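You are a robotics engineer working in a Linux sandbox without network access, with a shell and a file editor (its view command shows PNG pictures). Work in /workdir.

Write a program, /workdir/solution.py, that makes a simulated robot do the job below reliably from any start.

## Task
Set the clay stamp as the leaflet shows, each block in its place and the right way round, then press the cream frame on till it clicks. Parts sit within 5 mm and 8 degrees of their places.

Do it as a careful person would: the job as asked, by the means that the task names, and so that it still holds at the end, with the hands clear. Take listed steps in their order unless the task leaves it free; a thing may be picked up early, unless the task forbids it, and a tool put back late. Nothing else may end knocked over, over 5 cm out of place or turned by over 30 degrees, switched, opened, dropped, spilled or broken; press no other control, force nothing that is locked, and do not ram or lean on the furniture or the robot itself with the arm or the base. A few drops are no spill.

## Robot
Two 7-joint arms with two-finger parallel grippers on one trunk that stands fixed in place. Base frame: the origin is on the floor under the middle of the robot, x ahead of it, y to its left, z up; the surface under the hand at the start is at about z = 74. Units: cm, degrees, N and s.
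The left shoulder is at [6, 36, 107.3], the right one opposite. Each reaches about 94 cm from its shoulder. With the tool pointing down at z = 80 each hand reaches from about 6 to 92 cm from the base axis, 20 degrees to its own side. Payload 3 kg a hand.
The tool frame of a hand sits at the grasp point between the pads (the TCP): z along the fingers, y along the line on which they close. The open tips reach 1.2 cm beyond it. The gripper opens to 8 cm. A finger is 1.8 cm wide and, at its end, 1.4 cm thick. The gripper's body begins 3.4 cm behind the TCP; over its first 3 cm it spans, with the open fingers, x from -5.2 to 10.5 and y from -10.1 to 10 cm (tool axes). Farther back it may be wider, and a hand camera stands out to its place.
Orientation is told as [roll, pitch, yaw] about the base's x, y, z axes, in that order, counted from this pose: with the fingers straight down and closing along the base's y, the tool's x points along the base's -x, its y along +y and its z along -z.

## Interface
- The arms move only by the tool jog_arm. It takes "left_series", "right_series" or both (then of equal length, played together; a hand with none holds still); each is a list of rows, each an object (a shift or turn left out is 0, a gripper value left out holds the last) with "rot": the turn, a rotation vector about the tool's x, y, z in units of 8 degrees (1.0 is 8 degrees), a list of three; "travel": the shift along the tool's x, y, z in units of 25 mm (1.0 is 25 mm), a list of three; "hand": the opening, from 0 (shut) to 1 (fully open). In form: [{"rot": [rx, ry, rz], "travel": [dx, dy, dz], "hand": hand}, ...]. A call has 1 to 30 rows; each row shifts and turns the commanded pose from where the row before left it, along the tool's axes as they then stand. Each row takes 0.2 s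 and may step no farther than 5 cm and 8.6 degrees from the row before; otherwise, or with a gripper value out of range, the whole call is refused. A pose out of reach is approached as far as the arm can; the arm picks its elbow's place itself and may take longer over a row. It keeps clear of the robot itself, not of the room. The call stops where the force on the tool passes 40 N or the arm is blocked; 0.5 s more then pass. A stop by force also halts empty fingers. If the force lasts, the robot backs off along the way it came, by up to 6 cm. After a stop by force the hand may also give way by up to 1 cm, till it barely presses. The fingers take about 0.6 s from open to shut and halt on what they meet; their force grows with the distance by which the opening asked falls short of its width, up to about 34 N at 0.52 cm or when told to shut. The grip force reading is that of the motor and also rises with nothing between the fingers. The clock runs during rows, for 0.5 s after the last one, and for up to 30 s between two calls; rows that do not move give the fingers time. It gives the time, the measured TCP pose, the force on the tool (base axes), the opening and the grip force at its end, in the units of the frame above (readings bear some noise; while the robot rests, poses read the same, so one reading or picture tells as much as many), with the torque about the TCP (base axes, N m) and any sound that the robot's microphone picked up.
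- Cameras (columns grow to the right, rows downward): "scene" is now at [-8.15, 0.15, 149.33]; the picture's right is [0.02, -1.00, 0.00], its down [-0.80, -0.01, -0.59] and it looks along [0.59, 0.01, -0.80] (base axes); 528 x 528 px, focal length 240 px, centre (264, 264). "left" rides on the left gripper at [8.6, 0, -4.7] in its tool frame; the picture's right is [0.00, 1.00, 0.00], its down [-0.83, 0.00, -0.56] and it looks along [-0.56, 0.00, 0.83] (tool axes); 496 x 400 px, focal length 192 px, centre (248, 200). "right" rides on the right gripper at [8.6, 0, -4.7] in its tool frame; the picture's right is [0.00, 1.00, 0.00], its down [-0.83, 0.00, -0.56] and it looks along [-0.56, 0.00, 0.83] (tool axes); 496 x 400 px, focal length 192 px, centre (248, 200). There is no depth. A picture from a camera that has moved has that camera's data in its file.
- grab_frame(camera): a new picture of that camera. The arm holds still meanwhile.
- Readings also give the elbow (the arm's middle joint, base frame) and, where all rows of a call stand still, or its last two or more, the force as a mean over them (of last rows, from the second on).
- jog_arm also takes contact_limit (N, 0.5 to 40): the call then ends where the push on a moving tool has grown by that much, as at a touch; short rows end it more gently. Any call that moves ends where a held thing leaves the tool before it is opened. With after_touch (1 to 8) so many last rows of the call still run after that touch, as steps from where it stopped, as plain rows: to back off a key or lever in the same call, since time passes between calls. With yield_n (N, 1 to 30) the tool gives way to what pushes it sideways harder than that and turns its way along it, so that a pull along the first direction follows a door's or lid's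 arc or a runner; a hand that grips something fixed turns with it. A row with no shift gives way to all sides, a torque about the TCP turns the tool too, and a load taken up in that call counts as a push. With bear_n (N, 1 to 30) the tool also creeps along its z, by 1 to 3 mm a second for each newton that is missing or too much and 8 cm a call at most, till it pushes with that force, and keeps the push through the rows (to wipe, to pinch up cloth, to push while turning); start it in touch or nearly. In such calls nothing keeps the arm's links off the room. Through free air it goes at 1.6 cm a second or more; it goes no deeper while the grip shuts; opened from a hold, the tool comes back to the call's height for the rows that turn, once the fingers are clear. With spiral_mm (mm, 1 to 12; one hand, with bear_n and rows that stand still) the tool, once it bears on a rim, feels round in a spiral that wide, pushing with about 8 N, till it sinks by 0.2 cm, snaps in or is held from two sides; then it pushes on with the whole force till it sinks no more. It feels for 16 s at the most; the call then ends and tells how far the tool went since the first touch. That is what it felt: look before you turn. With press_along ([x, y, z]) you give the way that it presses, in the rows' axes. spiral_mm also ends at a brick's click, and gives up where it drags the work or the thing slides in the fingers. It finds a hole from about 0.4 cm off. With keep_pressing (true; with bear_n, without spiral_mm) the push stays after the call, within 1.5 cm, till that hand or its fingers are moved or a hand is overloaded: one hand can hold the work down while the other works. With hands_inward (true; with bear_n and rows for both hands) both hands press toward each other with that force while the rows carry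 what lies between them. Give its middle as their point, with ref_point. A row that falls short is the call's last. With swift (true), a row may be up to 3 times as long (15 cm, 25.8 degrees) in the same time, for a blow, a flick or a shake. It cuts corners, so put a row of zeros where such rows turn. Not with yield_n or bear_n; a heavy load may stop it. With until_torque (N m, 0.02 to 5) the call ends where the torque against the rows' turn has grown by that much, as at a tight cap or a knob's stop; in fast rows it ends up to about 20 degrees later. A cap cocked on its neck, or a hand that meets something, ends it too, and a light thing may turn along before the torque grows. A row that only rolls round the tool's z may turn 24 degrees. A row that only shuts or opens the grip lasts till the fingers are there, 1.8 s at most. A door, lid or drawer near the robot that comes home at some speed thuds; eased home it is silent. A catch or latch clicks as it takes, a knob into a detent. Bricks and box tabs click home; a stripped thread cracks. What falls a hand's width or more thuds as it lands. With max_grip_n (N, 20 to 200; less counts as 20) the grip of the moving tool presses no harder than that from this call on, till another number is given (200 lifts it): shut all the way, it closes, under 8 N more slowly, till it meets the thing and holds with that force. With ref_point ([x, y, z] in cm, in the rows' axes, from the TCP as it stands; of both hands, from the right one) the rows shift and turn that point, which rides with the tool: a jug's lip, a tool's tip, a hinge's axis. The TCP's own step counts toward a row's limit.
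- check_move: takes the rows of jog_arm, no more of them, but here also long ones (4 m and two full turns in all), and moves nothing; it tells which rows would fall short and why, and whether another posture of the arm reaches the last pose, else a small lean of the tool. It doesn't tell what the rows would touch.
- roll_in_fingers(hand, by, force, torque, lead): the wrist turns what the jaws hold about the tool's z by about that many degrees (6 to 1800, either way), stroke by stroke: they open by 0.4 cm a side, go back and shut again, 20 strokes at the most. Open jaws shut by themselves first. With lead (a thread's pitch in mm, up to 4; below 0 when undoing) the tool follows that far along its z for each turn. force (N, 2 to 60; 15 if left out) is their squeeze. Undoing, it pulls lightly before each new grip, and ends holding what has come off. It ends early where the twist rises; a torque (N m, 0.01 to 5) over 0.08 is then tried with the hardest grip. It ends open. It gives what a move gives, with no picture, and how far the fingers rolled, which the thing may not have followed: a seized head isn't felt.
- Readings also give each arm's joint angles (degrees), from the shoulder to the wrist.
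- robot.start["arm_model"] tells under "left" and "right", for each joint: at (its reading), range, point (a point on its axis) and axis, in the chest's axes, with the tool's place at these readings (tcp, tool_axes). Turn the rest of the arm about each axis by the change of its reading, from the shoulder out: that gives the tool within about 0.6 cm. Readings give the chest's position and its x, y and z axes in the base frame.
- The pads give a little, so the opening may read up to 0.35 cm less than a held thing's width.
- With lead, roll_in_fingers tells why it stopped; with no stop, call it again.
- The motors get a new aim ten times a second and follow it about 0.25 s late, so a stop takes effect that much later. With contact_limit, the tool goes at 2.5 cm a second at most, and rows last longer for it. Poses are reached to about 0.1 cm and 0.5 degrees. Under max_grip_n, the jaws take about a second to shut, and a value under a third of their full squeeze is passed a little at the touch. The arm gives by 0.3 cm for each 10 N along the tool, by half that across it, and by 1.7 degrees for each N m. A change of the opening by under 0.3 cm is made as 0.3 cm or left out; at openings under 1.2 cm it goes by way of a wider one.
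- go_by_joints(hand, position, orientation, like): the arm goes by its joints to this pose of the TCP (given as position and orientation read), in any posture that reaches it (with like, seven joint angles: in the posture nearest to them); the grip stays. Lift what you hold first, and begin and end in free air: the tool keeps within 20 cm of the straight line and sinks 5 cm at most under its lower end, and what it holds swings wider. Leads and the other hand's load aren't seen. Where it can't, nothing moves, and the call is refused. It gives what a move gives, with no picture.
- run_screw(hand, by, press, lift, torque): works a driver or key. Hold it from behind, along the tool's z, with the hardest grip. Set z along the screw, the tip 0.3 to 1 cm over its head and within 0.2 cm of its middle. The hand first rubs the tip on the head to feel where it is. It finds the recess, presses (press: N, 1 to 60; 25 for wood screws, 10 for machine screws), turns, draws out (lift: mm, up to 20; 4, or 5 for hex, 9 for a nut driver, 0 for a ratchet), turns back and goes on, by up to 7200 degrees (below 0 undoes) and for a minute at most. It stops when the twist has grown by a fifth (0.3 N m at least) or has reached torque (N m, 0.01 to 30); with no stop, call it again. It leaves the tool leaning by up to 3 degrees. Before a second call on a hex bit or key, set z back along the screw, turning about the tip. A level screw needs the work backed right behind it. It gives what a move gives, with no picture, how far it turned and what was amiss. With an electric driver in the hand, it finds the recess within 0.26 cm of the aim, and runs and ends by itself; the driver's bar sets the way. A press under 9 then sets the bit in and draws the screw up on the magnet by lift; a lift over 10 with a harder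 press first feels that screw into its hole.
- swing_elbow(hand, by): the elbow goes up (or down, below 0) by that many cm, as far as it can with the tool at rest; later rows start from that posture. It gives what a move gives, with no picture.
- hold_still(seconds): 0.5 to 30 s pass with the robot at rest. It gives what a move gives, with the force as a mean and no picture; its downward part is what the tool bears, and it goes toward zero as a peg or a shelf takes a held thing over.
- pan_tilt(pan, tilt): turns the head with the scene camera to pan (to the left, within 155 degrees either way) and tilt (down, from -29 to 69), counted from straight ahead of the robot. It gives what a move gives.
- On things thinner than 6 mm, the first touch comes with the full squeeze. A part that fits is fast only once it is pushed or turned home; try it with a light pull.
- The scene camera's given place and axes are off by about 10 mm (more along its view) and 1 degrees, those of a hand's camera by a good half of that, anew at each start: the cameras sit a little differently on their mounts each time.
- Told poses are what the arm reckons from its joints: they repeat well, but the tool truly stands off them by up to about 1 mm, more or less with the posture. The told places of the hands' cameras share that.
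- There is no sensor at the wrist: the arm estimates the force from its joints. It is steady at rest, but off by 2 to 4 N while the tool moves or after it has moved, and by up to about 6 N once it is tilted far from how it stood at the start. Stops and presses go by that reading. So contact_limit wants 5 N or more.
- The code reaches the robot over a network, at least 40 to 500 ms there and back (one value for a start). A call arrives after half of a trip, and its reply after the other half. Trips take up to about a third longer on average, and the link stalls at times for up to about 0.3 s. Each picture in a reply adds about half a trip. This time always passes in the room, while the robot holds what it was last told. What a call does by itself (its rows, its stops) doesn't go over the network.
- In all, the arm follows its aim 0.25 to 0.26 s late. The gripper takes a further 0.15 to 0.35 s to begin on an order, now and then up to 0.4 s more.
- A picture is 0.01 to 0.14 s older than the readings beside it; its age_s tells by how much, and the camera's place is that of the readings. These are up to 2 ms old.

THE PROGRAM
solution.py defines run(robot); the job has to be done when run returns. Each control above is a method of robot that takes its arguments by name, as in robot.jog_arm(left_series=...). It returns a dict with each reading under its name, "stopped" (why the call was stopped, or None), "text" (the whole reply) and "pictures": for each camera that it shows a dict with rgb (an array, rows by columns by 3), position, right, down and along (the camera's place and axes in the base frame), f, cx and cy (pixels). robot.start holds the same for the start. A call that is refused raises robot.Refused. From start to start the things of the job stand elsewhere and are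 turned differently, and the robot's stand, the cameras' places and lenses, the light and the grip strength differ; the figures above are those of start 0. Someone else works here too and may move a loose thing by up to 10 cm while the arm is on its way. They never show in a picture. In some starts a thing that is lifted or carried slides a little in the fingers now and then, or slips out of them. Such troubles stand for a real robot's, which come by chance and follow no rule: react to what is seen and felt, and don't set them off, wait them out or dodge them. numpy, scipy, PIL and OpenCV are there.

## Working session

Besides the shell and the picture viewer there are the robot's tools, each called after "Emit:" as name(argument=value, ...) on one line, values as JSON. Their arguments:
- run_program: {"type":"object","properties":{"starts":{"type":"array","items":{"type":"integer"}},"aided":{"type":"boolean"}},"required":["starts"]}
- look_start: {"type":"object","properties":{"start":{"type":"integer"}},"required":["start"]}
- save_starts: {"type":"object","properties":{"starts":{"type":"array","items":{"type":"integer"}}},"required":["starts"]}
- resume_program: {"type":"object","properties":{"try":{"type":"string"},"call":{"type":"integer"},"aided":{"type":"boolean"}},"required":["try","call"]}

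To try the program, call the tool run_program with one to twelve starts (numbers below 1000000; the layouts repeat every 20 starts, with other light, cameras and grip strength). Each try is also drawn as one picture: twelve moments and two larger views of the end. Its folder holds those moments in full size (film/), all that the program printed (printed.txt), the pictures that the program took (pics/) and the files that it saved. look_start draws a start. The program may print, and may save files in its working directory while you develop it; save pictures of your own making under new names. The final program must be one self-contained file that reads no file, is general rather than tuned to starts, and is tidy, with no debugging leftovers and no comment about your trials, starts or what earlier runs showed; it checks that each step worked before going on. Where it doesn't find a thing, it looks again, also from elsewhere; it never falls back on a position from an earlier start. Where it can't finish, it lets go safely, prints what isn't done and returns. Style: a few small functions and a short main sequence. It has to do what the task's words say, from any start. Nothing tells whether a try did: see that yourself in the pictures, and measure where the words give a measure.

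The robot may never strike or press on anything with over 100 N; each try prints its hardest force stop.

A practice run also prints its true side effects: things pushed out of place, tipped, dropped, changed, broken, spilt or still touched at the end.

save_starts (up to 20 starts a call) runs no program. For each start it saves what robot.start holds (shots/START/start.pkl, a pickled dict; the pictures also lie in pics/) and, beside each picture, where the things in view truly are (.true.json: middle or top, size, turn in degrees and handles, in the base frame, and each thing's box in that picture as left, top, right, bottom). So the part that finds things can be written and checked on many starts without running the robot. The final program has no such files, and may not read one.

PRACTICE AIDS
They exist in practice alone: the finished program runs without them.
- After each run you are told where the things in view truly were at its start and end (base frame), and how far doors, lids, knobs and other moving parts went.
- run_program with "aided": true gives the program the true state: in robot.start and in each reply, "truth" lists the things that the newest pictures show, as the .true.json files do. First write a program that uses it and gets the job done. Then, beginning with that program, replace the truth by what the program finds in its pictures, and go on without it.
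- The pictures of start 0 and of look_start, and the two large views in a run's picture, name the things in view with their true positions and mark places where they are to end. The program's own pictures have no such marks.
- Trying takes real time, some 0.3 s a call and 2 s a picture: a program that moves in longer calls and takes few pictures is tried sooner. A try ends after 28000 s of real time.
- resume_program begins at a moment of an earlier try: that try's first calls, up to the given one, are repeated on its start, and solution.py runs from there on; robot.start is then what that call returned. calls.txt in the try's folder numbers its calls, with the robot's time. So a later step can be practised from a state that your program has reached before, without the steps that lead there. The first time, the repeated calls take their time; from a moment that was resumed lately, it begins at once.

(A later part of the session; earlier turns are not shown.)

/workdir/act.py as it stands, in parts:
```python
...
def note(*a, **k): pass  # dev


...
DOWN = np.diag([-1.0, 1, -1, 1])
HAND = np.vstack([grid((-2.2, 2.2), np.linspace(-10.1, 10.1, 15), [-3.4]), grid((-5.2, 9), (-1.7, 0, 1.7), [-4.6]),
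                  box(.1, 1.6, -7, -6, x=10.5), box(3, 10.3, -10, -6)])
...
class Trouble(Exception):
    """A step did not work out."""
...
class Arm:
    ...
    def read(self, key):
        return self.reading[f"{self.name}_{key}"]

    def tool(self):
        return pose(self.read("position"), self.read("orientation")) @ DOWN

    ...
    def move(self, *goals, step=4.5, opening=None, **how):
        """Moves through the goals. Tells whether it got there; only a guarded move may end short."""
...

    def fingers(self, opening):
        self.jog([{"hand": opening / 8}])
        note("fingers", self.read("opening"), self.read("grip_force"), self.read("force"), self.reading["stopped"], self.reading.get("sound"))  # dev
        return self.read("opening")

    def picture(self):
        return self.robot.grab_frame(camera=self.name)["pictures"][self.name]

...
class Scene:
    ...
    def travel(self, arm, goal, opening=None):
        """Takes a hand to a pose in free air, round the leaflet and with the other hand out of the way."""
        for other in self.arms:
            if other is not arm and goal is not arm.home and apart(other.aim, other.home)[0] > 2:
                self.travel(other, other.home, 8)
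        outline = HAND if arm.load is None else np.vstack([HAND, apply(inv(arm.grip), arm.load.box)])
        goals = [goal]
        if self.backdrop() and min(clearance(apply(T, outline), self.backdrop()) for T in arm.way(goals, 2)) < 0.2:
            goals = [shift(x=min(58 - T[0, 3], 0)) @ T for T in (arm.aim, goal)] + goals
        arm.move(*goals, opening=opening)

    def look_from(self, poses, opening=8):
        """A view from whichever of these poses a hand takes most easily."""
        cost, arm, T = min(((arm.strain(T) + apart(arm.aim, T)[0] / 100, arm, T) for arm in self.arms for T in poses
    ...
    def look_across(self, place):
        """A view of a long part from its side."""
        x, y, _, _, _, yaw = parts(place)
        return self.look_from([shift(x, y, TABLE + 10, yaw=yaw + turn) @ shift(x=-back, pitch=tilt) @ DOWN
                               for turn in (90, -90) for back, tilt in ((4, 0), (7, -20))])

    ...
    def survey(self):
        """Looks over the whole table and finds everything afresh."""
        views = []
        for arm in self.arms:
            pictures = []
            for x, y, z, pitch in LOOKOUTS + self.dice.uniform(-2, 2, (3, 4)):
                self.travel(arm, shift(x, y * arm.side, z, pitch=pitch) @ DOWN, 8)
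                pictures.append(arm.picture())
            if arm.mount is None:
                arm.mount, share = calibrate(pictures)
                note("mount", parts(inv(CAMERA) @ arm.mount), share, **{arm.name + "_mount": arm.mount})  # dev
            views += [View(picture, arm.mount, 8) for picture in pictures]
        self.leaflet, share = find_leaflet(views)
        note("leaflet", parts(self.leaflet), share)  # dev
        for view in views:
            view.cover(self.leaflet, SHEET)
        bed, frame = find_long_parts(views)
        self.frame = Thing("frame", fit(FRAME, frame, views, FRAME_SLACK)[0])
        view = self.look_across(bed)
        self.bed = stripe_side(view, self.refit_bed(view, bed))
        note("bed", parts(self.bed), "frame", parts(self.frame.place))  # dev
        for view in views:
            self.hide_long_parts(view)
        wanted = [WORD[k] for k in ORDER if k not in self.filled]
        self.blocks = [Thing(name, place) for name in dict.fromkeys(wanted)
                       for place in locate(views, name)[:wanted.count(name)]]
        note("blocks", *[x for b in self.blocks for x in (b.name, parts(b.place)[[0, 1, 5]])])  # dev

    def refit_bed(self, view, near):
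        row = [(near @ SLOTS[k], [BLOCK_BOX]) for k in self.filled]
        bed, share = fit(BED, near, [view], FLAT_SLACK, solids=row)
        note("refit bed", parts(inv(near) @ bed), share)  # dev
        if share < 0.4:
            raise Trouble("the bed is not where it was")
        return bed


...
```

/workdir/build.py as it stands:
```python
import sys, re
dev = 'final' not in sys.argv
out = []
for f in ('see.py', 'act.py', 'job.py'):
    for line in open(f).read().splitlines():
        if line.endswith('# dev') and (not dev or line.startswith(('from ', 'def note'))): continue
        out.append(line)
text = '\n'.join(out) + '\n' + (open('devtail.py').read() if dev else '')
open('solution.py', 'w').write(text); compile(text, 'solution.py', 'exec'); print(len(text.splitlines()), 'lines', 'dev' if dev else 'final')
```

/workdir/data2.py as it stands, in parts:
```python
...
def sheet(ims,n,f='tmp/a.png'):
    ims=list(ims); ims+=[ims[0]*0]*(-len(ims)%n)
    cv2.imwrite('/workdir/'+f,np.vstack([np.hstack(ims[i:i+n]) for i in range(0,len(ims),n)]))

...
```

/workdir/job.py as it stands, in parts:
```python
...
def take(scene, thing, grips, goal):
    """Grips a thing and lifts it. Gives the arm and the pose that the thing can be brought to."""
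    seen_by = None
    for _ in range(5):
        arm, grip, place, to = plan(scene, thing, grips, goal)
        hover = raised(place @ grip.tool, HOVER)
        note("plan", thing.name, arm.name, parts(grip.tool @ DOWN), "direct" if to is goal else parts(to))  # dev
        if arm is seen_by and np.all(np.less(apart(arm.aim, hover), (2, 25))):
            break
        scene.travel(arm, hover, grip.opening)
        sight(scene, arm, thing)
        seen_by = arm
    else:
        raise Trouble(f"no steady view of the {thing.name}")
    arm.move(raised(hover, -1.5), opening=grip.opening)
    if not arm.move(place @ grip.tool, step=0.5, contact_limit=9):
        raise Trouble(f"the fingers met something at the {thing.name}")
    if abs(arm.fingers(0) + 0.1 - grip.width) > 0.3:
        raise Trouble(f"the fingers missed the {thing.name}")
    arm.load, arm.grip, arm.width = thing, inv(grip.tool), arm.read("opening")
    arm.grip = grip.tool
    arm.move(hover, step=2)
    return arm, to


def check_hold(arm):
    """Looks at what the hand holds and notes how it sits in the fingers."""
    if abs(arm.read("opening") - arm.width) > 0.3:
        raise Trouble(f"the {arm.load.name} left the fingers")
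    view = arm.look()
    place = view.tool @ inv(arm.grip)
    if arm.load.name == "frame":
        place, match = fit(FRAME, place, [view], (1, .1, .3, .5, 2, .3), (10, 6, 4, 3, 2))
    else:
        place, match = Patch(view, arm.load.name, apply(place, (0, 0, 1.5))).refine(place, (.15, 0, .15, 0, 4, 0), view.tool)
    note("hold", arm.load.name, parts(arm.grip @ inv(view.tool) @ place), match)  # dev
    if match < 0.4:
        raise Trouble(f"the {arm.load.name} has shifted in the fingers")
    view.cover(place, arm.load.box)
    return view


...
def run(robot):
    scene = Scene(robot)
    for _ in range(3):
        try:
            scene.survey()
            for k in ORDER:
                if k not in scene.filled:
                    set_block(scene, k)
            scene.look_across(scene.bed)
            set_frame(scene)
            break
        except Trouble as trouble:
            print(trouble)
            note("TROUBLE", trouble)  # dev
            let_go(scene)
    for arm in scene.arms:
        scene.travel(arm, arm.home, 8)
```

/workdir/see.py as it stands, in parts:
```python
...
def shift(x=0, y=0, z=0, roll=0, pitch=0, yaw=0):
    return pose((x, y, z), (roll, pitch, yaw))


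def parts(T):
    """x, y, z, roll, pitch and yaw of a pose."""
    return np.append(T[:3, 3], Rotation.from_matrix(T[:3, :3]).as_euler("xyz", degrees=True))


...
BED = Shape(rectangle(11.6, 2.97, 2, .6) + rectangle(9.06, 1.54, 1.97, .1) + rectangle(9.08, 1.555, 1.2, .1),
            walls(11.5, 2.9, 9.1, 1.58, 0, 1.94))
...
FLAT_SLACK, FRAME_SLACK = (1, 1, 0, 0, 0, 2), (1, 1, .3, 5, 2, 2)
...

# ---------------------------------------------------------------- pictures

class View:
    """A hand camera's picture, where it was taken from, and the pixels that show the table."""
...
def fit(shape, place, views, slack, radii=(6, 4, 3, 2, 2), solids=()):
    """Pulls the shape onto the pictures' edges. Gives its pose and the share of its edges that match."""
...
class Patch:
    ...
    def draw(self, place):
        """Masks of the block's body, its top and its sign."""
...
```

Emit:
run_program(starts=[13])

```text
start 13: the program ran to its end; ended at 163 s after 93 calls; force stops 0; side effects: none; picture: runs/008_start13/film.png
truly, at the start (base frame, cm): steel stamp bed middle [51.5, 1.7, 75.6], turned 101.0 degrees; star block middle [64.4, 18.0, 75.6], turned -28.0 degrees; letter block middle [45.8, -34.9, 75.6], turned -23.0 degrees; letter block middle [43.4, 14.2, 75.6], turned 8.0 degrees; letter block middle [63.2, -30.7, 75.6], turned 40.0 degrees; letter block middle [60.3, 31.5, 75.6], turned -97.0 degrees; letter block middle [42.4, -7.8, 75.6], turned -55.0 degrees; letter block middle [61.1, 25.1, 75.6], turned 151.0 degrees; letter block middle [53.8, -28.9, 75.6], turned 15.0 degrees; letter block middle [43.9, 35.3, 75.6], turned -140.0 degrees; star block middle [48.1, -28.2, 75.6], turned -90.0 degrees; keeper frame middle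 [66.5, 1.7, 75.8], turned -111.0 degrees; frame rest middle [66.5, 1.7, 74.6], turned -111.0 degrees; stamp leaflet middle [89.6, -11.7, 87.3], turned -80.0 degrees
truly, at the end (base frame, cm): steel stamp bed middle [52.7, -6.5, 75.6], turned 101.0 degrees; star block middle [65.9, 20.0, 75.6], turned -28.0 degrees; letter block middle [45.8, -34.9, 75.6], turned -23.0 degrees; letter block middle [43.4, 14.2, 75.6], turned 8.0 degrees; letter block middle [63.2, -30.7, 75.6], turned 40.0 degrees; letter block middle [60.3, 31.5, 75.6], turned -97.0 degrees; letter block middle [42.4, -7.8, 75.6], turned -55.0 degrees; letter block middle [61.1, 25.1, 75.6], turned 151.0 degrees; letter block middle [53.8, -28.9, 75.6], turned 15.0 degrees; letter block middle [43.9, 35.3, 75.6], turned -140.0 degrees; star block middle [48.1, -28.2, 75.6], turned -90.0 degrees; keeper frame middle [66.5, 1.7, 75.8], turned -111.0 degrees; spacer tube middle [51.5, -80.8, 81.5], turned -90.0 degrees
the bed is not where it was
the star block did not go into the channel
the star has shifted in the fingers
```

```bash
cd /workdir && cut -c1-260 runs/008_start13/log.txt | grep -v '^\[[0-9]*\] locate' | head -90
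```

```text
[1] move right [ 40. -42. 100.   0.   0.   0.] err [ 0.1   0.03  0.08 -0.3  -0.1   0.  ] F [0.1, 0.7, -0.1] 8.00 [5.2, -32.3, -16.2, 160.4, -10.6, 51.2, -1.9] None None
[2] move left [ 50.55  21.08 101.16   0.    23.07   0.  ] err [ 0.06  0.08 -0.08  0.24  0.03 -0.09] F [0.3, 0.7, -0.1] 8.00 [7.3, 3.5, 8.7, 120.7, 6.1, 78.2, 13.8] None None
[4] move left [ 67.25  21.65 102.43   0.    10.92   0.  ] err [ 0.02  0.05 -0.07  0.22  0.28 -0.1 ] F [-0.1, -0.2, -0.9] 8.00 [6.8, 22.9, 6.7, 92.2, 0.1, 75.9, 13.3] None None
[6] move left [ 58.17  13.74  99.26   0.   -11.99   0.  ] err [-0.12  0.02 -0.03 -0.04  0.09 -0.2 ] F [-1.3, -0.5, -0.8] 8.00 [14.2, 4.5, 9.6, 128.6, -9.3, 36.5, 30.9] None None
[7] mount [ 0.41  0.4  -0.59 -0.03 -0.22 -0.29] 0.82
[8] move left [ 40.  42. 100.   0.   0.   0.] err [-0.05 -0.06  0.02  0.1  -0.4   0.1 ] F [-0.3, -0.4, 0.7] 8.00 [-0.8, -31.5, -9.8, 160.5, -6.3, 50.5, -5.2] None None
[9] move right [ 51.43 -20.13 103.92   0.    23.7    0.  ] err [ 0.03 -0.14  0.03 -0.16  0.1  -0.09] F [0.8, -0.9, 0.1] 8.00 [19.1, 4.1, -2.8, 115.8, 6.9, 83.1, 14.0] None None
[11] move right [ 67.45 -20.17 101.2    0.     9.69   0.  ] err [ 0.06 -0.04 -0.05  0.13 -0.19 -0.2 ] F [0.2, -0.5, 0.7] 8.00 [17.0, 23.3, -3.8, 93.5, 3.8, 72.6, 11.8] None None
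[13] move right [ 56.11 -10.5   98.68  -0.    -9.41  -0.  ] err [ 0.   -0.   -0.06 -0.2  -0.29 -0.  ] F [0.7, -0.4, 0.1] 8.00 [27.6, 4.7, 0.1, 128.5, -7.0, 38.4, 32.9] None None
[14] mount [-0.31  0.19  0.25 -0.16 -0.3  -0.37] 0.89
[14] leaflet [ 80.55 -13.    74.     0.     0.   -80.35] 0.51
[15] move right [  55.41    2.55   84.      0.      0.   -168.74] err [ 0.02  0.06  0.03  0.2   0.   -0.04] F [-0.3, -0.1, 0.8] 8.00 [15.3, 34.5, 23.6, 109.5, -20.3, 39.9, -140.4] None None
[16] look right tool-aim [ 0.11  0.03  0.01  0.24  0.03 -0.01] tool-reading [ 0.08 -0.03 -0.02  0.04  0.03  0.03]
[16] refit bed [-0.03  0.43  0.    0.    0.   -0.02] 0.30
[16] TROUBLE the bed is not where it was
[17] move left [ 40.  42. 100.   0.   0.   0.] err [-0.1  -0.03  0.05 -0.1  -0.2   0.1 ] F [-0.3, 1.1, -0.1] 8.00 [-0.8, -31.3, -9.6, 160.3, -6.5, 50.6, -5.0] None None
[18] look left tool-aim [-0.03  0.08 -0.04 -0.09 -0.19  0.17] tool-reading [ 0.07  0.11 -0.09  0.01  0.01  0.07]
[19] move right [  55.52    2.55   83.99   -0.24    0.03 -168.73] err [-0.08  0.03  0.02 -0.04 -0.03 -0.03] F [-0.2, 0.0, 0.9] 8.00 [15.3, 34.5, 23.6, 109.5, -20.3, 40.0, -140.4] None None
[20] look right tool-aim [-0.   -0.   -0.   -0.   -0.01  0.  ] tool-reading [ 0.08 -0.03 -0.02  0.04  0.02  0.03]
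[21] move right [ 40. -42. 100.  -0.   0.  -0.] err [ 0.15  0.07 -0.2   0.1   0.    0.1 ] F [0.3, 2.3, -0.5] 8.00 [-14.3, -31.6, 4.6, 160.4, 2.9, 51.2, -12.1] None None
[22] move left [ 50.46  21.53 104.99   0.    26.92   0.  ] err [-0.15 -0.04 -0.    0.19  0.18 -0.18] F [-0.4, 0.3, 1.3] 8.00 [11.5, 3.8, 3.6, 114.7, 6.8, 87.8, 13.5] None None
[24] move left [ 66.74  20.6  102.75  -0.     9.56  -0.  ] err [-0.06  0.11 -0.01  0.12  0.54 -0.1 ] F [-0.3, 0.2, 0.9] 8.00 [11.2, 21.7, 2.5, 93.7, 1.6, 74.5, 13.2] None None
[26] move left [ 56.54  12.89  98.1   -0.   -10.76  -0.  ] err [-0.03 -0.04 -0.    0.28  0.26 -0.1 ] F [-1.2, 0.1, 0.4] 8.00 [19.3, 4.0, 5.9, 130.8, -7.8, 35.8, 31.2] None None
[28] move left [ 40.  42. 100.   0.   0.   0.] err [ 0.01 -0.07  0.15  0.3   0.1   0.  ] F [-0.5, -0.2, 0.4] 8.00 [3.9, -31.8, -14.7, 160.2, -9.5, 51.2, -2.6] None None
[29] move right [ 49.94 -23.56 104.74   0.    24.43   0.  ] err [ 0.15  0.02  0.02  0.08 -0.23  0.27] F [0.3, -0.1, 1.6] 8.00 [-5.4, -0.1, 18.9, 119.6, 5.5, 84.2, 12.1] None None
[31] move right [ 66.29 -19.29 102.38  -0.     9.35  -0.  ] err [ 0.09  0.08 -0.04 -0.03 -0.05  0.2 ] F [0.0, -0.4, -0.2] 8.00 [-0.9, 21.8, 18.3, 95.4, -4.2, 72.8, 18.5] None None
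[33] move right [ 57.57 -13.56  96.91  -0.    -9.51  -0.  ] err [ 0.07  0.02 -0.05  0.43 -0.39  0.2 ] F [0.5, -0.4, 1.7] 8.00 [4.2, 6.7, 20.1, 129.4, -11.4, 36.0, 32.9] None None
[34] leaflet [ 80.51 -12.96  74.     0.     0.   -80.33] 0.51
[35] move right [  56.6    -5.36   84.      0.      0.   -168.56] err [-0.08 -0.07 -0.05 -0.3   0.3  -0.16] F [-1.0, 0.5, 1.9] 8.00 [-10.5, 36.3, 42.6, 116.4, -37.9, 41.5, -135.4] None None
[36] look right tool-aim [-0.01 -0.03 -0.02 -0.32  0.26  0.09] tool-reading [ 0.07  0.04  0.03 -0.02 -0.04  0.25]
[36] refit bed [0.08 0.05 0.   0.   0.   0.5 ] 0.62
[36] bed [ 52.62  -6.08  74.     0.     0.   101.94] frame [66.42  1.85 75.27 -0.05  0.11 69.34]
[36] blocks star [ 64.37  18.08 153.1 ] star [ 48.21 -28.18  91.49] C [ 45.79 -34.94 157.42] R [43.31 14.76  6.5 ] E [ 63.51 -30.74  41.17] A [ 60.2   31.6  -96.52] O [43.84 35.49 40.69] V [ 53.97 -29.02  15.08] I [ 61.01  25.17 151.14] T [ 42.45  -7.52 -55.47
[36] plan star left [ -0.2   0.    2.3   0.    0.  180. ] direct
[37] move right [ 40. -42. 100.  -0.   0.   0.] err [-0.11 -0.08 -0.07  0.2   0.1  -0.1 ] F [0.9, 1.6, 1.5] 8.00 [-41.6, -35.8, 32.8, 159.2, 22.8, 54.3, -27.9] None None
[38] move left [ 64.55  17.99  81.9    0.     0.   -26.9 ] err [-0.03  0.02  0.05  0.3   0.4  -0.1 ] F [-0.8, 0.6, 0.1] 3.56 [19.4, 32.6, -2.4, 112.7, 2.6, 35.2, -11.5] None None
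[39] look left tool-aim [ 0.13  0.06  0.04  0.32  0.26 -0.08] tool-reading [ 0.16  0.05 -0.01  0.02 -0.14  0.02]
[39] sight star [ 64.41  18.06 152.13] from [ 64.37  18.08 153.1 ] 0.78
[39] plan star left [ -0.2   0.    2.3   0.    0.  180. ] direct
[40] move left [ 64.59  17.96  80.4    0.     0.   -27.87] err [-0.17 -0.05 -0.02 -0.4  -0.1  -0.17] F [0.0, -0.5, 0.3] 3.56 [19.7, 34.4, -2.5, 112.4, 2.0, 33.0, -11.7] None None
[41] move left [ 64.59  17.96  76.3    0.     0.   -27.87] err [-0.15 -0.05 -0.01 -0.4  -0.2  -0.17] F [-0.1, -0.2, 0.9] 3.56 [19.4, 39.7, -2.1, 110.9, 2.1, 29.2, -11.8] None None
[42] fingers 2.32 34.20 [-0.2, -0.1, 0.7] None None
[43] move left [ 64.59  17.96  81.9    0.     0.   -27.87] err [-0.11 -0.05  0.05 -0.4  -0.1  -0.17] F [0.2, 0.8, 0.6] 2.32 [19.5, 32.6, -2.3, 112.9, 1.6, 34.3, -11.5] None None
[44] move left [ 51.08   1.19  81.85   0.     0.   -78.06] err [-0.17  0.07  0.12 -0.2  -0.1  -0.26] F [0.5, -0.4, 0.0] 2.32 [26.9, 27.9, 10.3, 122.4, -9.7, 30.2, -33.3] None None
[45] look left tool-aim [-0.07  0.04  0.03 -0.24 -0.2  -0.19] tool-reading [ 0.11 -0.03 -0.09 -0.04 -0.1   0.07]
[45] hold star [-0.08  0.   -0.42  0.    3.72 -0.  ] 0.42
[45] refit bed [-0.02  0.09  0.    0.    0.   -0.24] 0.45
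[46] move left [ 51.03   1.17  81.25   0.     0.   -78.3 ] err [-0.1   0.07  0.12  0.    0.3  -0.  ] F [-1.9, 0.1, -0.4] 2.32 [27.0, 28.8, 10.2, 122.0, -10.1, 30.2, -33.6] None None
[47] move left [ 51.03   1.17  77.65   0.     0.   -78.3 ] err [-0.08  0.07 -0.27 -0.    0.2  -0.  ] F [-1.4, -0.2, 1.9] 2.32 [29.1, 32.9, 7.9, 121.1, -9.8, 26.7, -33.7] stopped in row 12 (left hand): the force on the tool changed by as much as was asked; the 
[47] TROUBLE the star block did not go into the channel
[48] move left [ 51.11   1.1   82.5    0.     0.2  -78.3 ] err [-0.06 -0.05 -0.    0.    0.1  -0.  ] F [-0.8, 1.3, 0.0] 2.32 [28.0, 26.9, 9.5, 122.4, -8.4, 31.5, -34.6] None None
[49] move left [ 66.18  19.91  81.9    0.     0.   -27.87] err [-0.12 -0.05 -0.02  0.2  -0.2   0.03] F [-0.1, 0.1, 0.8] 2.32 [17.2, 33.8, -2.2, 110.5, 2.5, 35.6, -14.7] None None
[50] look left tool-aim [ 0.01  0.02 -0.04  0.13 -0.16  0.21] tool-reading [ 0.13  0.06 -0.02 -0.07  0.04  0.18]
[50] hold star [-0.12  0.   -0.52  0.    0.82  0.  ] 0.51
[51] move left [ 66.18  19.91  77.5    0.     0.   -27.87] err [-0.08 -0.02  0.12 -0.1   0.2  -0.27] F [-0.2, -0.3, 1.8] 2.32 [17.3, 39.5, -2.2, 108.9, 2.4, 31.8, -14.1] None None
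[52] move left [ 66.18  19.91  76.35   0.     0.   -27.87] err [-0.11 -0.05 -0.36 -0.1   0.2  -0.17] F [0.2, 0.1, 1.8] 2.32 [17.2, 40.4, -2.1, 108.5, 2.4, 31.3, -14.2] stopped in row 5 (left hand): the force on the tool changed by as much as was asked; the com
[53] fingers 3.33 0.10 [0.1, 0.0, 1.6] None None
[54] move left [ 66.25  19.81  82.31   0.1    0.2  -27.7 ] err [ 0.05  0.01  0.   -0.    0.   -0.  ] F [-1.2, -0.3, 0.3] 3.33 [17.3, 33.4, -2.3, 110.5, 2.0, 36.3, -13.9] None None
[55] look left tool-aim [ 0.13  0.06 -0.09  0.06 -0.05  0.05] tool-reading [ 0.08  0.05 -0.09  0.06 -0.05  0.05]
[56] move right [ 40. -42. 100.  -0.   0.   0.] err [-0.09 -0.05 -0.06  0.2   0.1  -0.2 ] F [-0.2, 0.7, -0.6] 8.00 [-41.5, -35.8, 32.8, 159.2, 22.7, 54.3, -27.9] None None
[57] look right tool-aim [-0.1  -0.06 -0.03  0.21  0.09 -0.18] tool-reading [-0.01 -0.01  0.03  0.01 -0.01  0.02]
[58] move left [ 48.34  23.33 104.15  -0.    23.96   0.  ] err [-0.11 -0.18  0.11 -0.2  -0.16  0.  ] F [-1.0, 1.0, 0.6] 8.00 [19.9, -2.1, -5.5, 123.1, 5.5, 82.2, 12.6] None None
[60] move left [ 67.51  18.23 101.34   0.     8.6   -0.  ] err [-0.08 -0.1   0.01  0.1  -0.   -0.  ] F [-0.7, 1.1, 1.1] 8.00 [19.4, 24.0, -4.6, 92.6, 4.5, 71.8, 13.4] None None
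[62] move left [ 57.8   13.19  96.92   0.   -11.79  -0.  ] err [ 0.01 -0.17  0.12  0.1  -0.21 -0.  ] F [0.9, -0.4, -0.9] 8.00 [28.1, 6.5, -3.6, 130.2, -8.2, 32.6, 31.0] None None
[64] move left [ 40.  42. 100.  -0.   0.   0.] err [-0.03 -0.18  0.07  0.1  -0.2   0.2 ] F [-0.3, -0.7, 0.1] 8.00 [11.0, -33.0, -21.7, 160.1, -14.8, 51.8, 1.5] None None
[65] move right [ 49.62 -20.79 101.36   0.    25.32   0.  ] err [-0.02 -0.03  0.01  0.24  0.08 -0.09] F [-0.3, -1.7, 1.1] 8.00 [-42.1, 6.8, 59.9, 120.5, 2.0, 80.3, 18.1] None None
[67] move right [ 65.19 -20.69 100.8   -0.    11.77  -0.  ] err [-0.01  0.13  0.06  0.2   0.13 -0.  ] F [-1.0, -1.8, 2.1] 8.00 [-28.3, 30.2, 50.5, 96.8, -19.5, 75.8, 27.3] None None
[69] move right [ 57.46 -10.42  98.52  -0.    -8.29  -0.  ] err [ 0.07  0.   -0.03 -0.21  0.09 -0.1 ] F [0.7, -0.9, 1.5] 8.00 [-29.2, 13.1, 57.5, 124.5, -21.7, 42.8, 42.1] None None
[70] leaflet [ 80.65 -12.91  74.     0.     0.   -80.18] 0.52
[71] move right [  56.52   -5.59   84.      0.      0.   -168.18] err [-0.08 -0.08  0.06 -0.1  -0.1  -0.38] F [0.1, -0.1, 2.5] 8.00 [-29.0, 55.3, 65.3, 113.8, -63.0, 57.1, -123.3] None None
[72] look right tool-aim [ 0.   -0.06  0.05 -0.13 -0.06 -0.16] tool-reading [ 0.08  0.03 -0.01 -0.03  0.04  0.21]
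[72] refit bed [-0.25 -0.07  0.    0.    0.   -0.02] 0.73
[72] bed [ 52.73  -6.64  74.     0.     0.   101.8 ] frame [66.48  1.87 75.23 -0.21  0.08 69.31]
[72] blocks star [ 65.96  20.07 151.74] star [ 48.24 -28.02  90.54] C [ 45.9  -34.75 -21.2 ] R [43.35 14.74  6.49] E [ 63.51 -30.76  37.76] A [ 60.28  31.76 -96.11] O [43.84 35.48 39.14] V [ 54.   -29.01  14.9 ] I [ 60.98  25.24 150.83] T [ 42.46  -7.57 -55.9 
[72] plan star left [ -0.2   0.    2.3   0.    0.  180. ] direct
[73] move right [ 40. -42. 100.   0.   0.   0.] err [ 0.13 -0.03  0.02 -0.2  -0.4   0.2 ] F [0.0, 1.4, 0.0] 8.00 [-142.7, 45.1, 131.5, 158.4, -37.3, 60.7, 19.1] None None
[74] move left [ 66.14  19.98  81.9    0.     0.   -28.26] err [-0.11 -0.04  0.05 -0.2   0.3  -0.06] F [-1.6, 1.3, 0.1] 3.59 [24.6, 34.4, -9.9, 110.2, 9.0, 36.4, -19.0] None None
[75] look left tool-aim [ 0.01 -0.05  0.03 -0.12  0.11  0.01] tool-reading [ 0.12 -0.01 -0.02  0.08 -0.19  0.07]
[75] sight star [ 66.03  19.98 152.09] from [ 65.96  20.07 151.74] 0.85
[75] plan star left [ -0.2   0.    2.3   0.    0.  180. ] direct
[76] move left [ 66.21  19.89  80.4    0.     0.   -27.91] err [-0.08 -0.06  0.11 -0.1   0.1   0.29] F [-0.7, -0.4, -0.7] 3.59 [25.6, 36.4, -10.7, 109.7, 10.9, 34.8, -20.2] None None
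[77] move left [ 66.21  19.89  76.3    0.     0.   -27.91] err [-0.13 -0.06  0.09 -0.1   0.1   0.29] F [0.0, -0.4, 0.6] 3.59 [24.6, 41.6, -9.4, 108.1, 11.8, 31.3, -20.7] None None
[78] fingers 2.35 34.60 [0.0, -0.5, 0.6] None None
[79] move left [ 66.21  19.89  81.9    0.     0.   -27.91] err [-0.11 -0.06  0.1  -0.1   0.1   0.29] F [-0.1, -0.1, -0.9] 2.35 [25.5, 34.6, -10.6, 110.1, 10.0, 36.2, -19.6] None None
[80] move left [ 51.2    0.65  81.85   0.     0.   -78.2 ] err [-0.03  0.04  0.07 -0.1  -0.3  -0.1 ] F [-0.9, 1.4, -0.5] 2.35 [35.3, 27.8, 2.6, 121.9, -2.1, 30.1, -38.7] None None
[81] look left tool-aim [ 0.04  0.    0.04 -0.09 -0.33 -0.02] tool-reading [ 0.07 -0.04 -0.03  0.01 -0.03  0.07]
[81] hold star [-0.07  0.   -0.01 -0.   -0.9  -0.  ] 0.34
[81] TROUBLE the star has shifted in the fingers
[82] move left [ 51.2    0.69  82.5    0.09  -0.33 -78.17] err [-0.07  0.08  0.1  -0.01  0.03 -0.17] F [-0.3, 0.0, 0.1] 2.35 [37.2, 27.0, 0.8, 122.0, -0.4, 30.7, -39.8] None None
[83] move left [ 66.18  19.91  81.9    0.     0.   -27.91] err [-0.15 -0.06 -0.01 -0.2  -0.1   0.19] F [-0.2, 0.0, -0.6] 2.35 [25.3, 34.4, -10.4, 110.4, 9.7, 35.9, -19.3] None None
```

```bash
cd /workdir && cat > rec.py <<'EOF'
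from data2 import *
from job import *
import see, act, job
class Rec:
    def __init__(s, pat):
        s.dir=sorted(glob.glob(f'/workdir/runs/{pat}'))[-1]; d=pickle.load(open(s.dir+'/record.pkl','rb')); s.calls,s.notes,s.start=d['calls'],d['notes'],d['start']
        s.mounts={k[:-6]:v for _,_,kw in s.notes for k,v in kw.items() if k.endswith('_mount')}
    def pic(s,n):
        name,k,r=s.calls[n-1]; side=k['camera']; p=r['pictures'][side]
        return side,dict(p,rgb=cv2.imdecode(p['rgb'],1))
    def opening(s,n,side):
        for name,k,r in s.calls[:n][::-1]:
            if isinstance(r,dict) and side+'_opening' in r: return r[side+'_opening']
    def view(s,n):
        side,p=s.pic(n); return View(p,s.mounts[side],s.opening(n,side))
    def at(s,word,n=None): return [(i,a,k) for i,a,k in s.notes if a and isinstance(a[0],str) and a[0].startswith(word) and n in(None,i)]
    def pics(s): return [i+1 for i,c in enumerate(s.calls) if c[0]=='grab_frame']
def label(im,t): 
    im=np.ascontiguousarray(im); cv2.putText(im,str(t),(4,16),0,.55,(0,0,0),3); cv2.putText(im,str(t),(4,16),0,.55,(255,255,255),1); return im
EOF
cat > v5.py <<'EOF'
from rec import *
r=Rec('008_start13'); B=shift(52.7,-6.5,74,yaw=101.5)
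sheet([label(draw(r.view(n),[(BED,B)] if n in(36,72) else [],k=1.5),n) for n in (36,45,50,81)],2)
EOF
python v5.py
```

```text
(no output)
```

View /workdir/tmp/a.png

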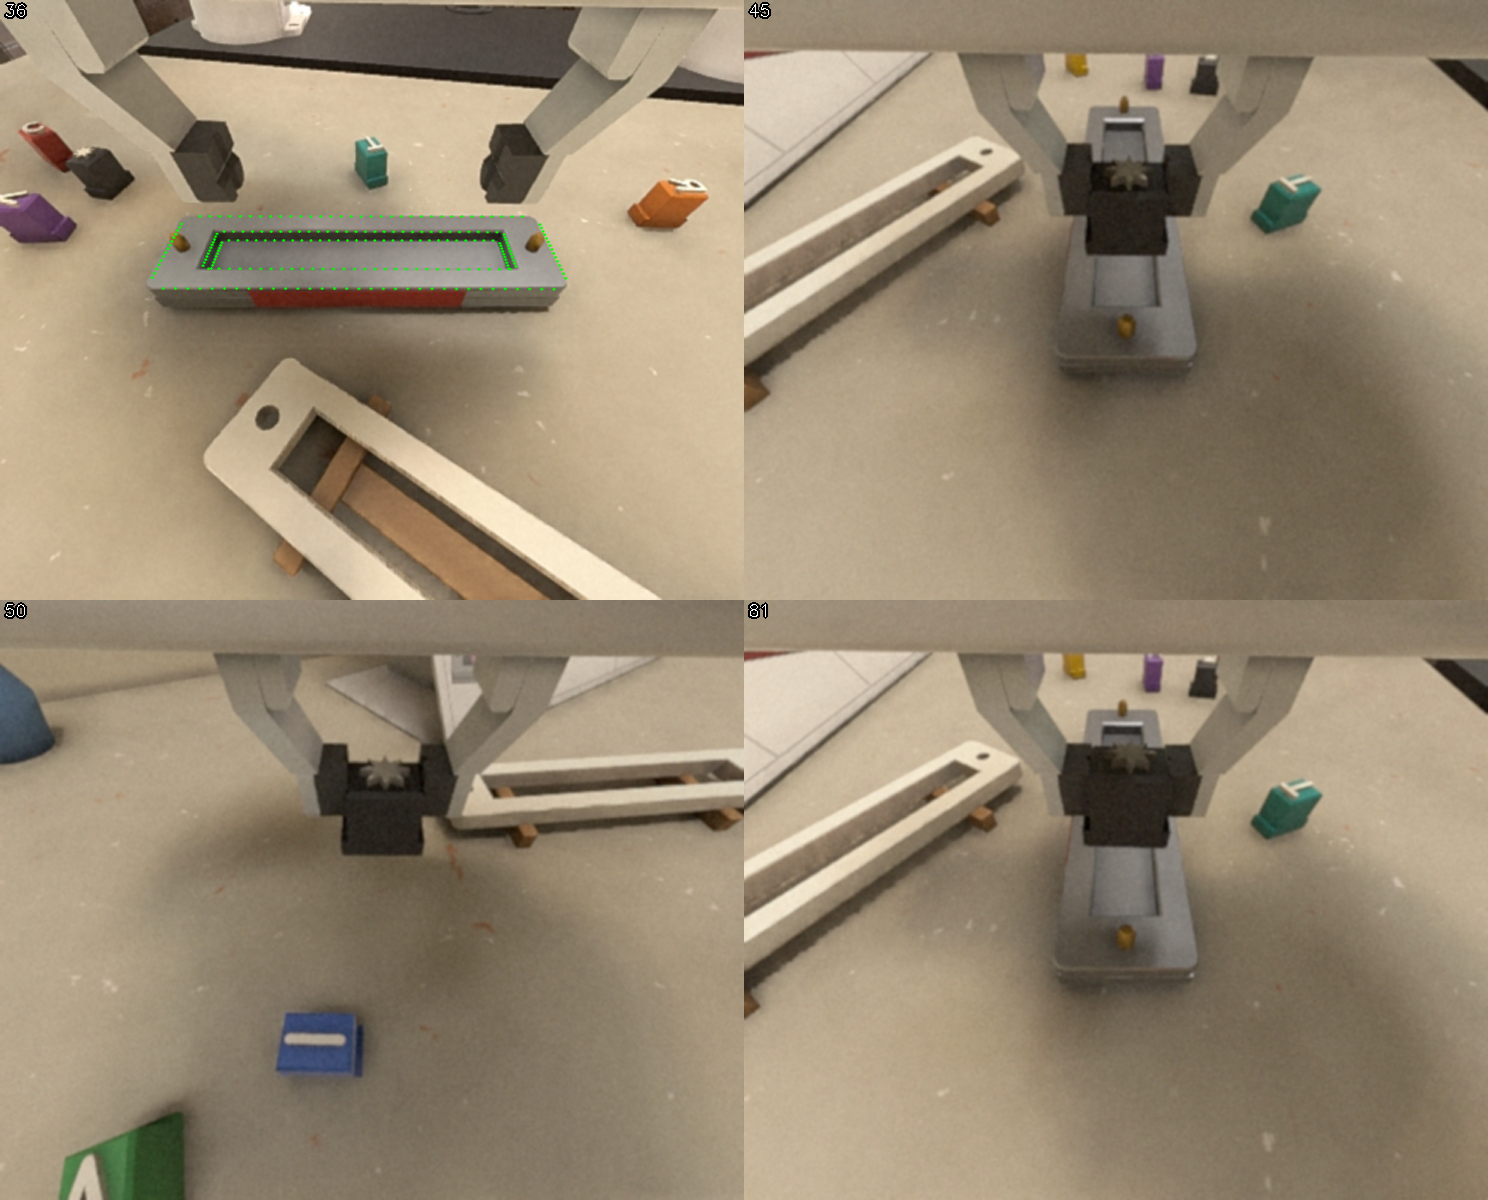

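```bash
cd /workdir && python - <<'EOF'
s=open('job.py').read()
s=s.replace('''    if match < 0.4:
        raise Trouble(f"the {arm.load.name} has shifted in the fingers")
''','''    if match < 0.25:
        raise Trouble(f"the {arm.load.name} has shifted in the fingers")
    arm.grip = inv(place) @ view.tool
''')
s=s.replace('''    arm.load, arm.grip, arm.width = thing, inv(grip.tool), arm.read("opening")
    arm.grip = grip.tool
''','''    arm.load, arm.grip, arm.width = thing, grip.tool, arm.read("opening")
''')
s=s.replace("for _ in range(3):\n        try","for _ in range(5):\n        try")
open('job.py','w').write(s)
s=open('act.py').read()
s=s.replace('''        bed, share = fit(BED, near, [view], FLAT_SLACK, solids=row)
''','''        bed, share = max((fit(BED, near @ shift(x=x), [view], FLAT_SLACK, solids=row) for x in (0, -.5, .5)),
                         key=lambda t: t[1])
''')
s=s.replace('''        view = self.look_across(bed)
''','''        bed = fit(BED, bed, views, FLAT_SLACK)[0]
        view = self.look_across(bed)
''')
s=s.replace('''        outline = HAND if arm.load is None''','''        if abs(arm.read("joint angles")[2]) > 35 and arm.load is None and goal is not arm.home:
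            self.travel(arm, arm.home)
        outline = HAND if arm.load is None''')
s=s.replace('''        arm.move(*goals, opening=opening)
''','''        arm.move(*goals, opening=opening)
        if goal is arm.home:
            arm.straighten()
''')
s=s.replace('''    def fingers(self, opening):''','''    def straighten(self):
        """At its home, brings the elbow back up if it has wandered."""
        if abs(self.read("joint angles")[2]) > 20:
            x, y, z, *turn = parts(self.home @ DOWN).tolist()
            self.reading = self.robot.go_by_joints(hand=self.name, position=[x, y, z], orientation=turn,
                                                   like=[-10 * self.side, -31, 0, 160, 0, 51, -10 * self.side])
            self.aim = self.home
            note("straighten", self.read("joint angles"), parts(inv(self.home) @ self.tool()))  # dev

    def fingers(self, opening):''')
open('act.py','w').write(s)
EOF
python build.py
```

```text
905 lines dev
```

Emit:
run_program(starts=[13])

```text
start 13: the program ran to its end; ended at 574 s after 337 calls; force stops 0; side effects: none; picture: runs/009_start13/film.png
truly, at the start (base frame, cm): steel stamp bed middle [51.5, 1.7, 75.6], turned 101.0 degrees; star block middle [64.4, 18.0, 75.6], turned -28.0 degrees; letter block middle [45.8, -34.9, 75.6], turned -23.0 degrees; letter block middle [43.4, 14.2, 75.6], turned 8.0 degrees; letter block middle [63.2, -30.7, 75.6], turned 40.0 degrees; letter block middle [60.3, 31.5, 75.6], turned -97.0 degrees; letter block middle [42.4, -7.8, 75.6], turned -55.0 degrees; letter block middle [61.1, 25.1, 75.6], turned 151.0 degrees; letter block middle [53.8, -28.9, 75.6], turned 15.0 degrees; letter block middle [43.9, 35.3, 75.6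], turned -140.0 degrees; star block middle [48.1, -28.2, 75.6], turned -90.0 degrees; keeper frame middle [66.5, 1.7, 75.8], turned -111.0 degrees; frame rest middle [66.5, 1.7, 74.6], turned -111.0 degrees; stamp leaflet middle [89.6, -11.7, 87.3], turned -80.0 degrees
truly, at the end (base frame, cm): steel stamp bed middle [51.5, 1.6, 75.6], turned 101.0 degrees; star block middle [50.0, 9.6, 76.8], turned -79.0 degrees; letter block middle [50.3, 7.8, 76.8], turned 101.0 degrees; letter block middle [50.8, 5.7, 76.8], turned 101.0 degrees; letter block middle [51.2, 3.6, 76.8], turned 101.0 degrees; letter block middle [51.5, 1.7, 76.8], turned 101.0 degrees; letter block middle [41.8, -7.8, 75.6], turned -54.0 degrees; letter block middle [52.1, -1.2, 76.8], turned 101.0 degrees; letter block middle [52.5, -3.0, 76.8], turned 101.0 degrees; letter block middle [52.8, -4.7, 76.8], turned 101.0 degrees; star block middle [53.1, -6.4, 76.8], turned -79.0 degrees; keeper frame middle [66.5, 1.7, 75.8], turned -111.0 degrees; small clay petal middle [62.8, 67.8, 77.5], turned -90.0 degrees; spacer tube middle [51.5, -80.8, 81.5], turned -90.0 degrees; clay candle seat middle [69.7, 65.2, 76.1], turned -90.0 degrees
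the T block did not go into the channel
the T block did not go into the channel
the T has shifted in the fingers
the T block did not go into the channel
the T block did not go into the channel
```

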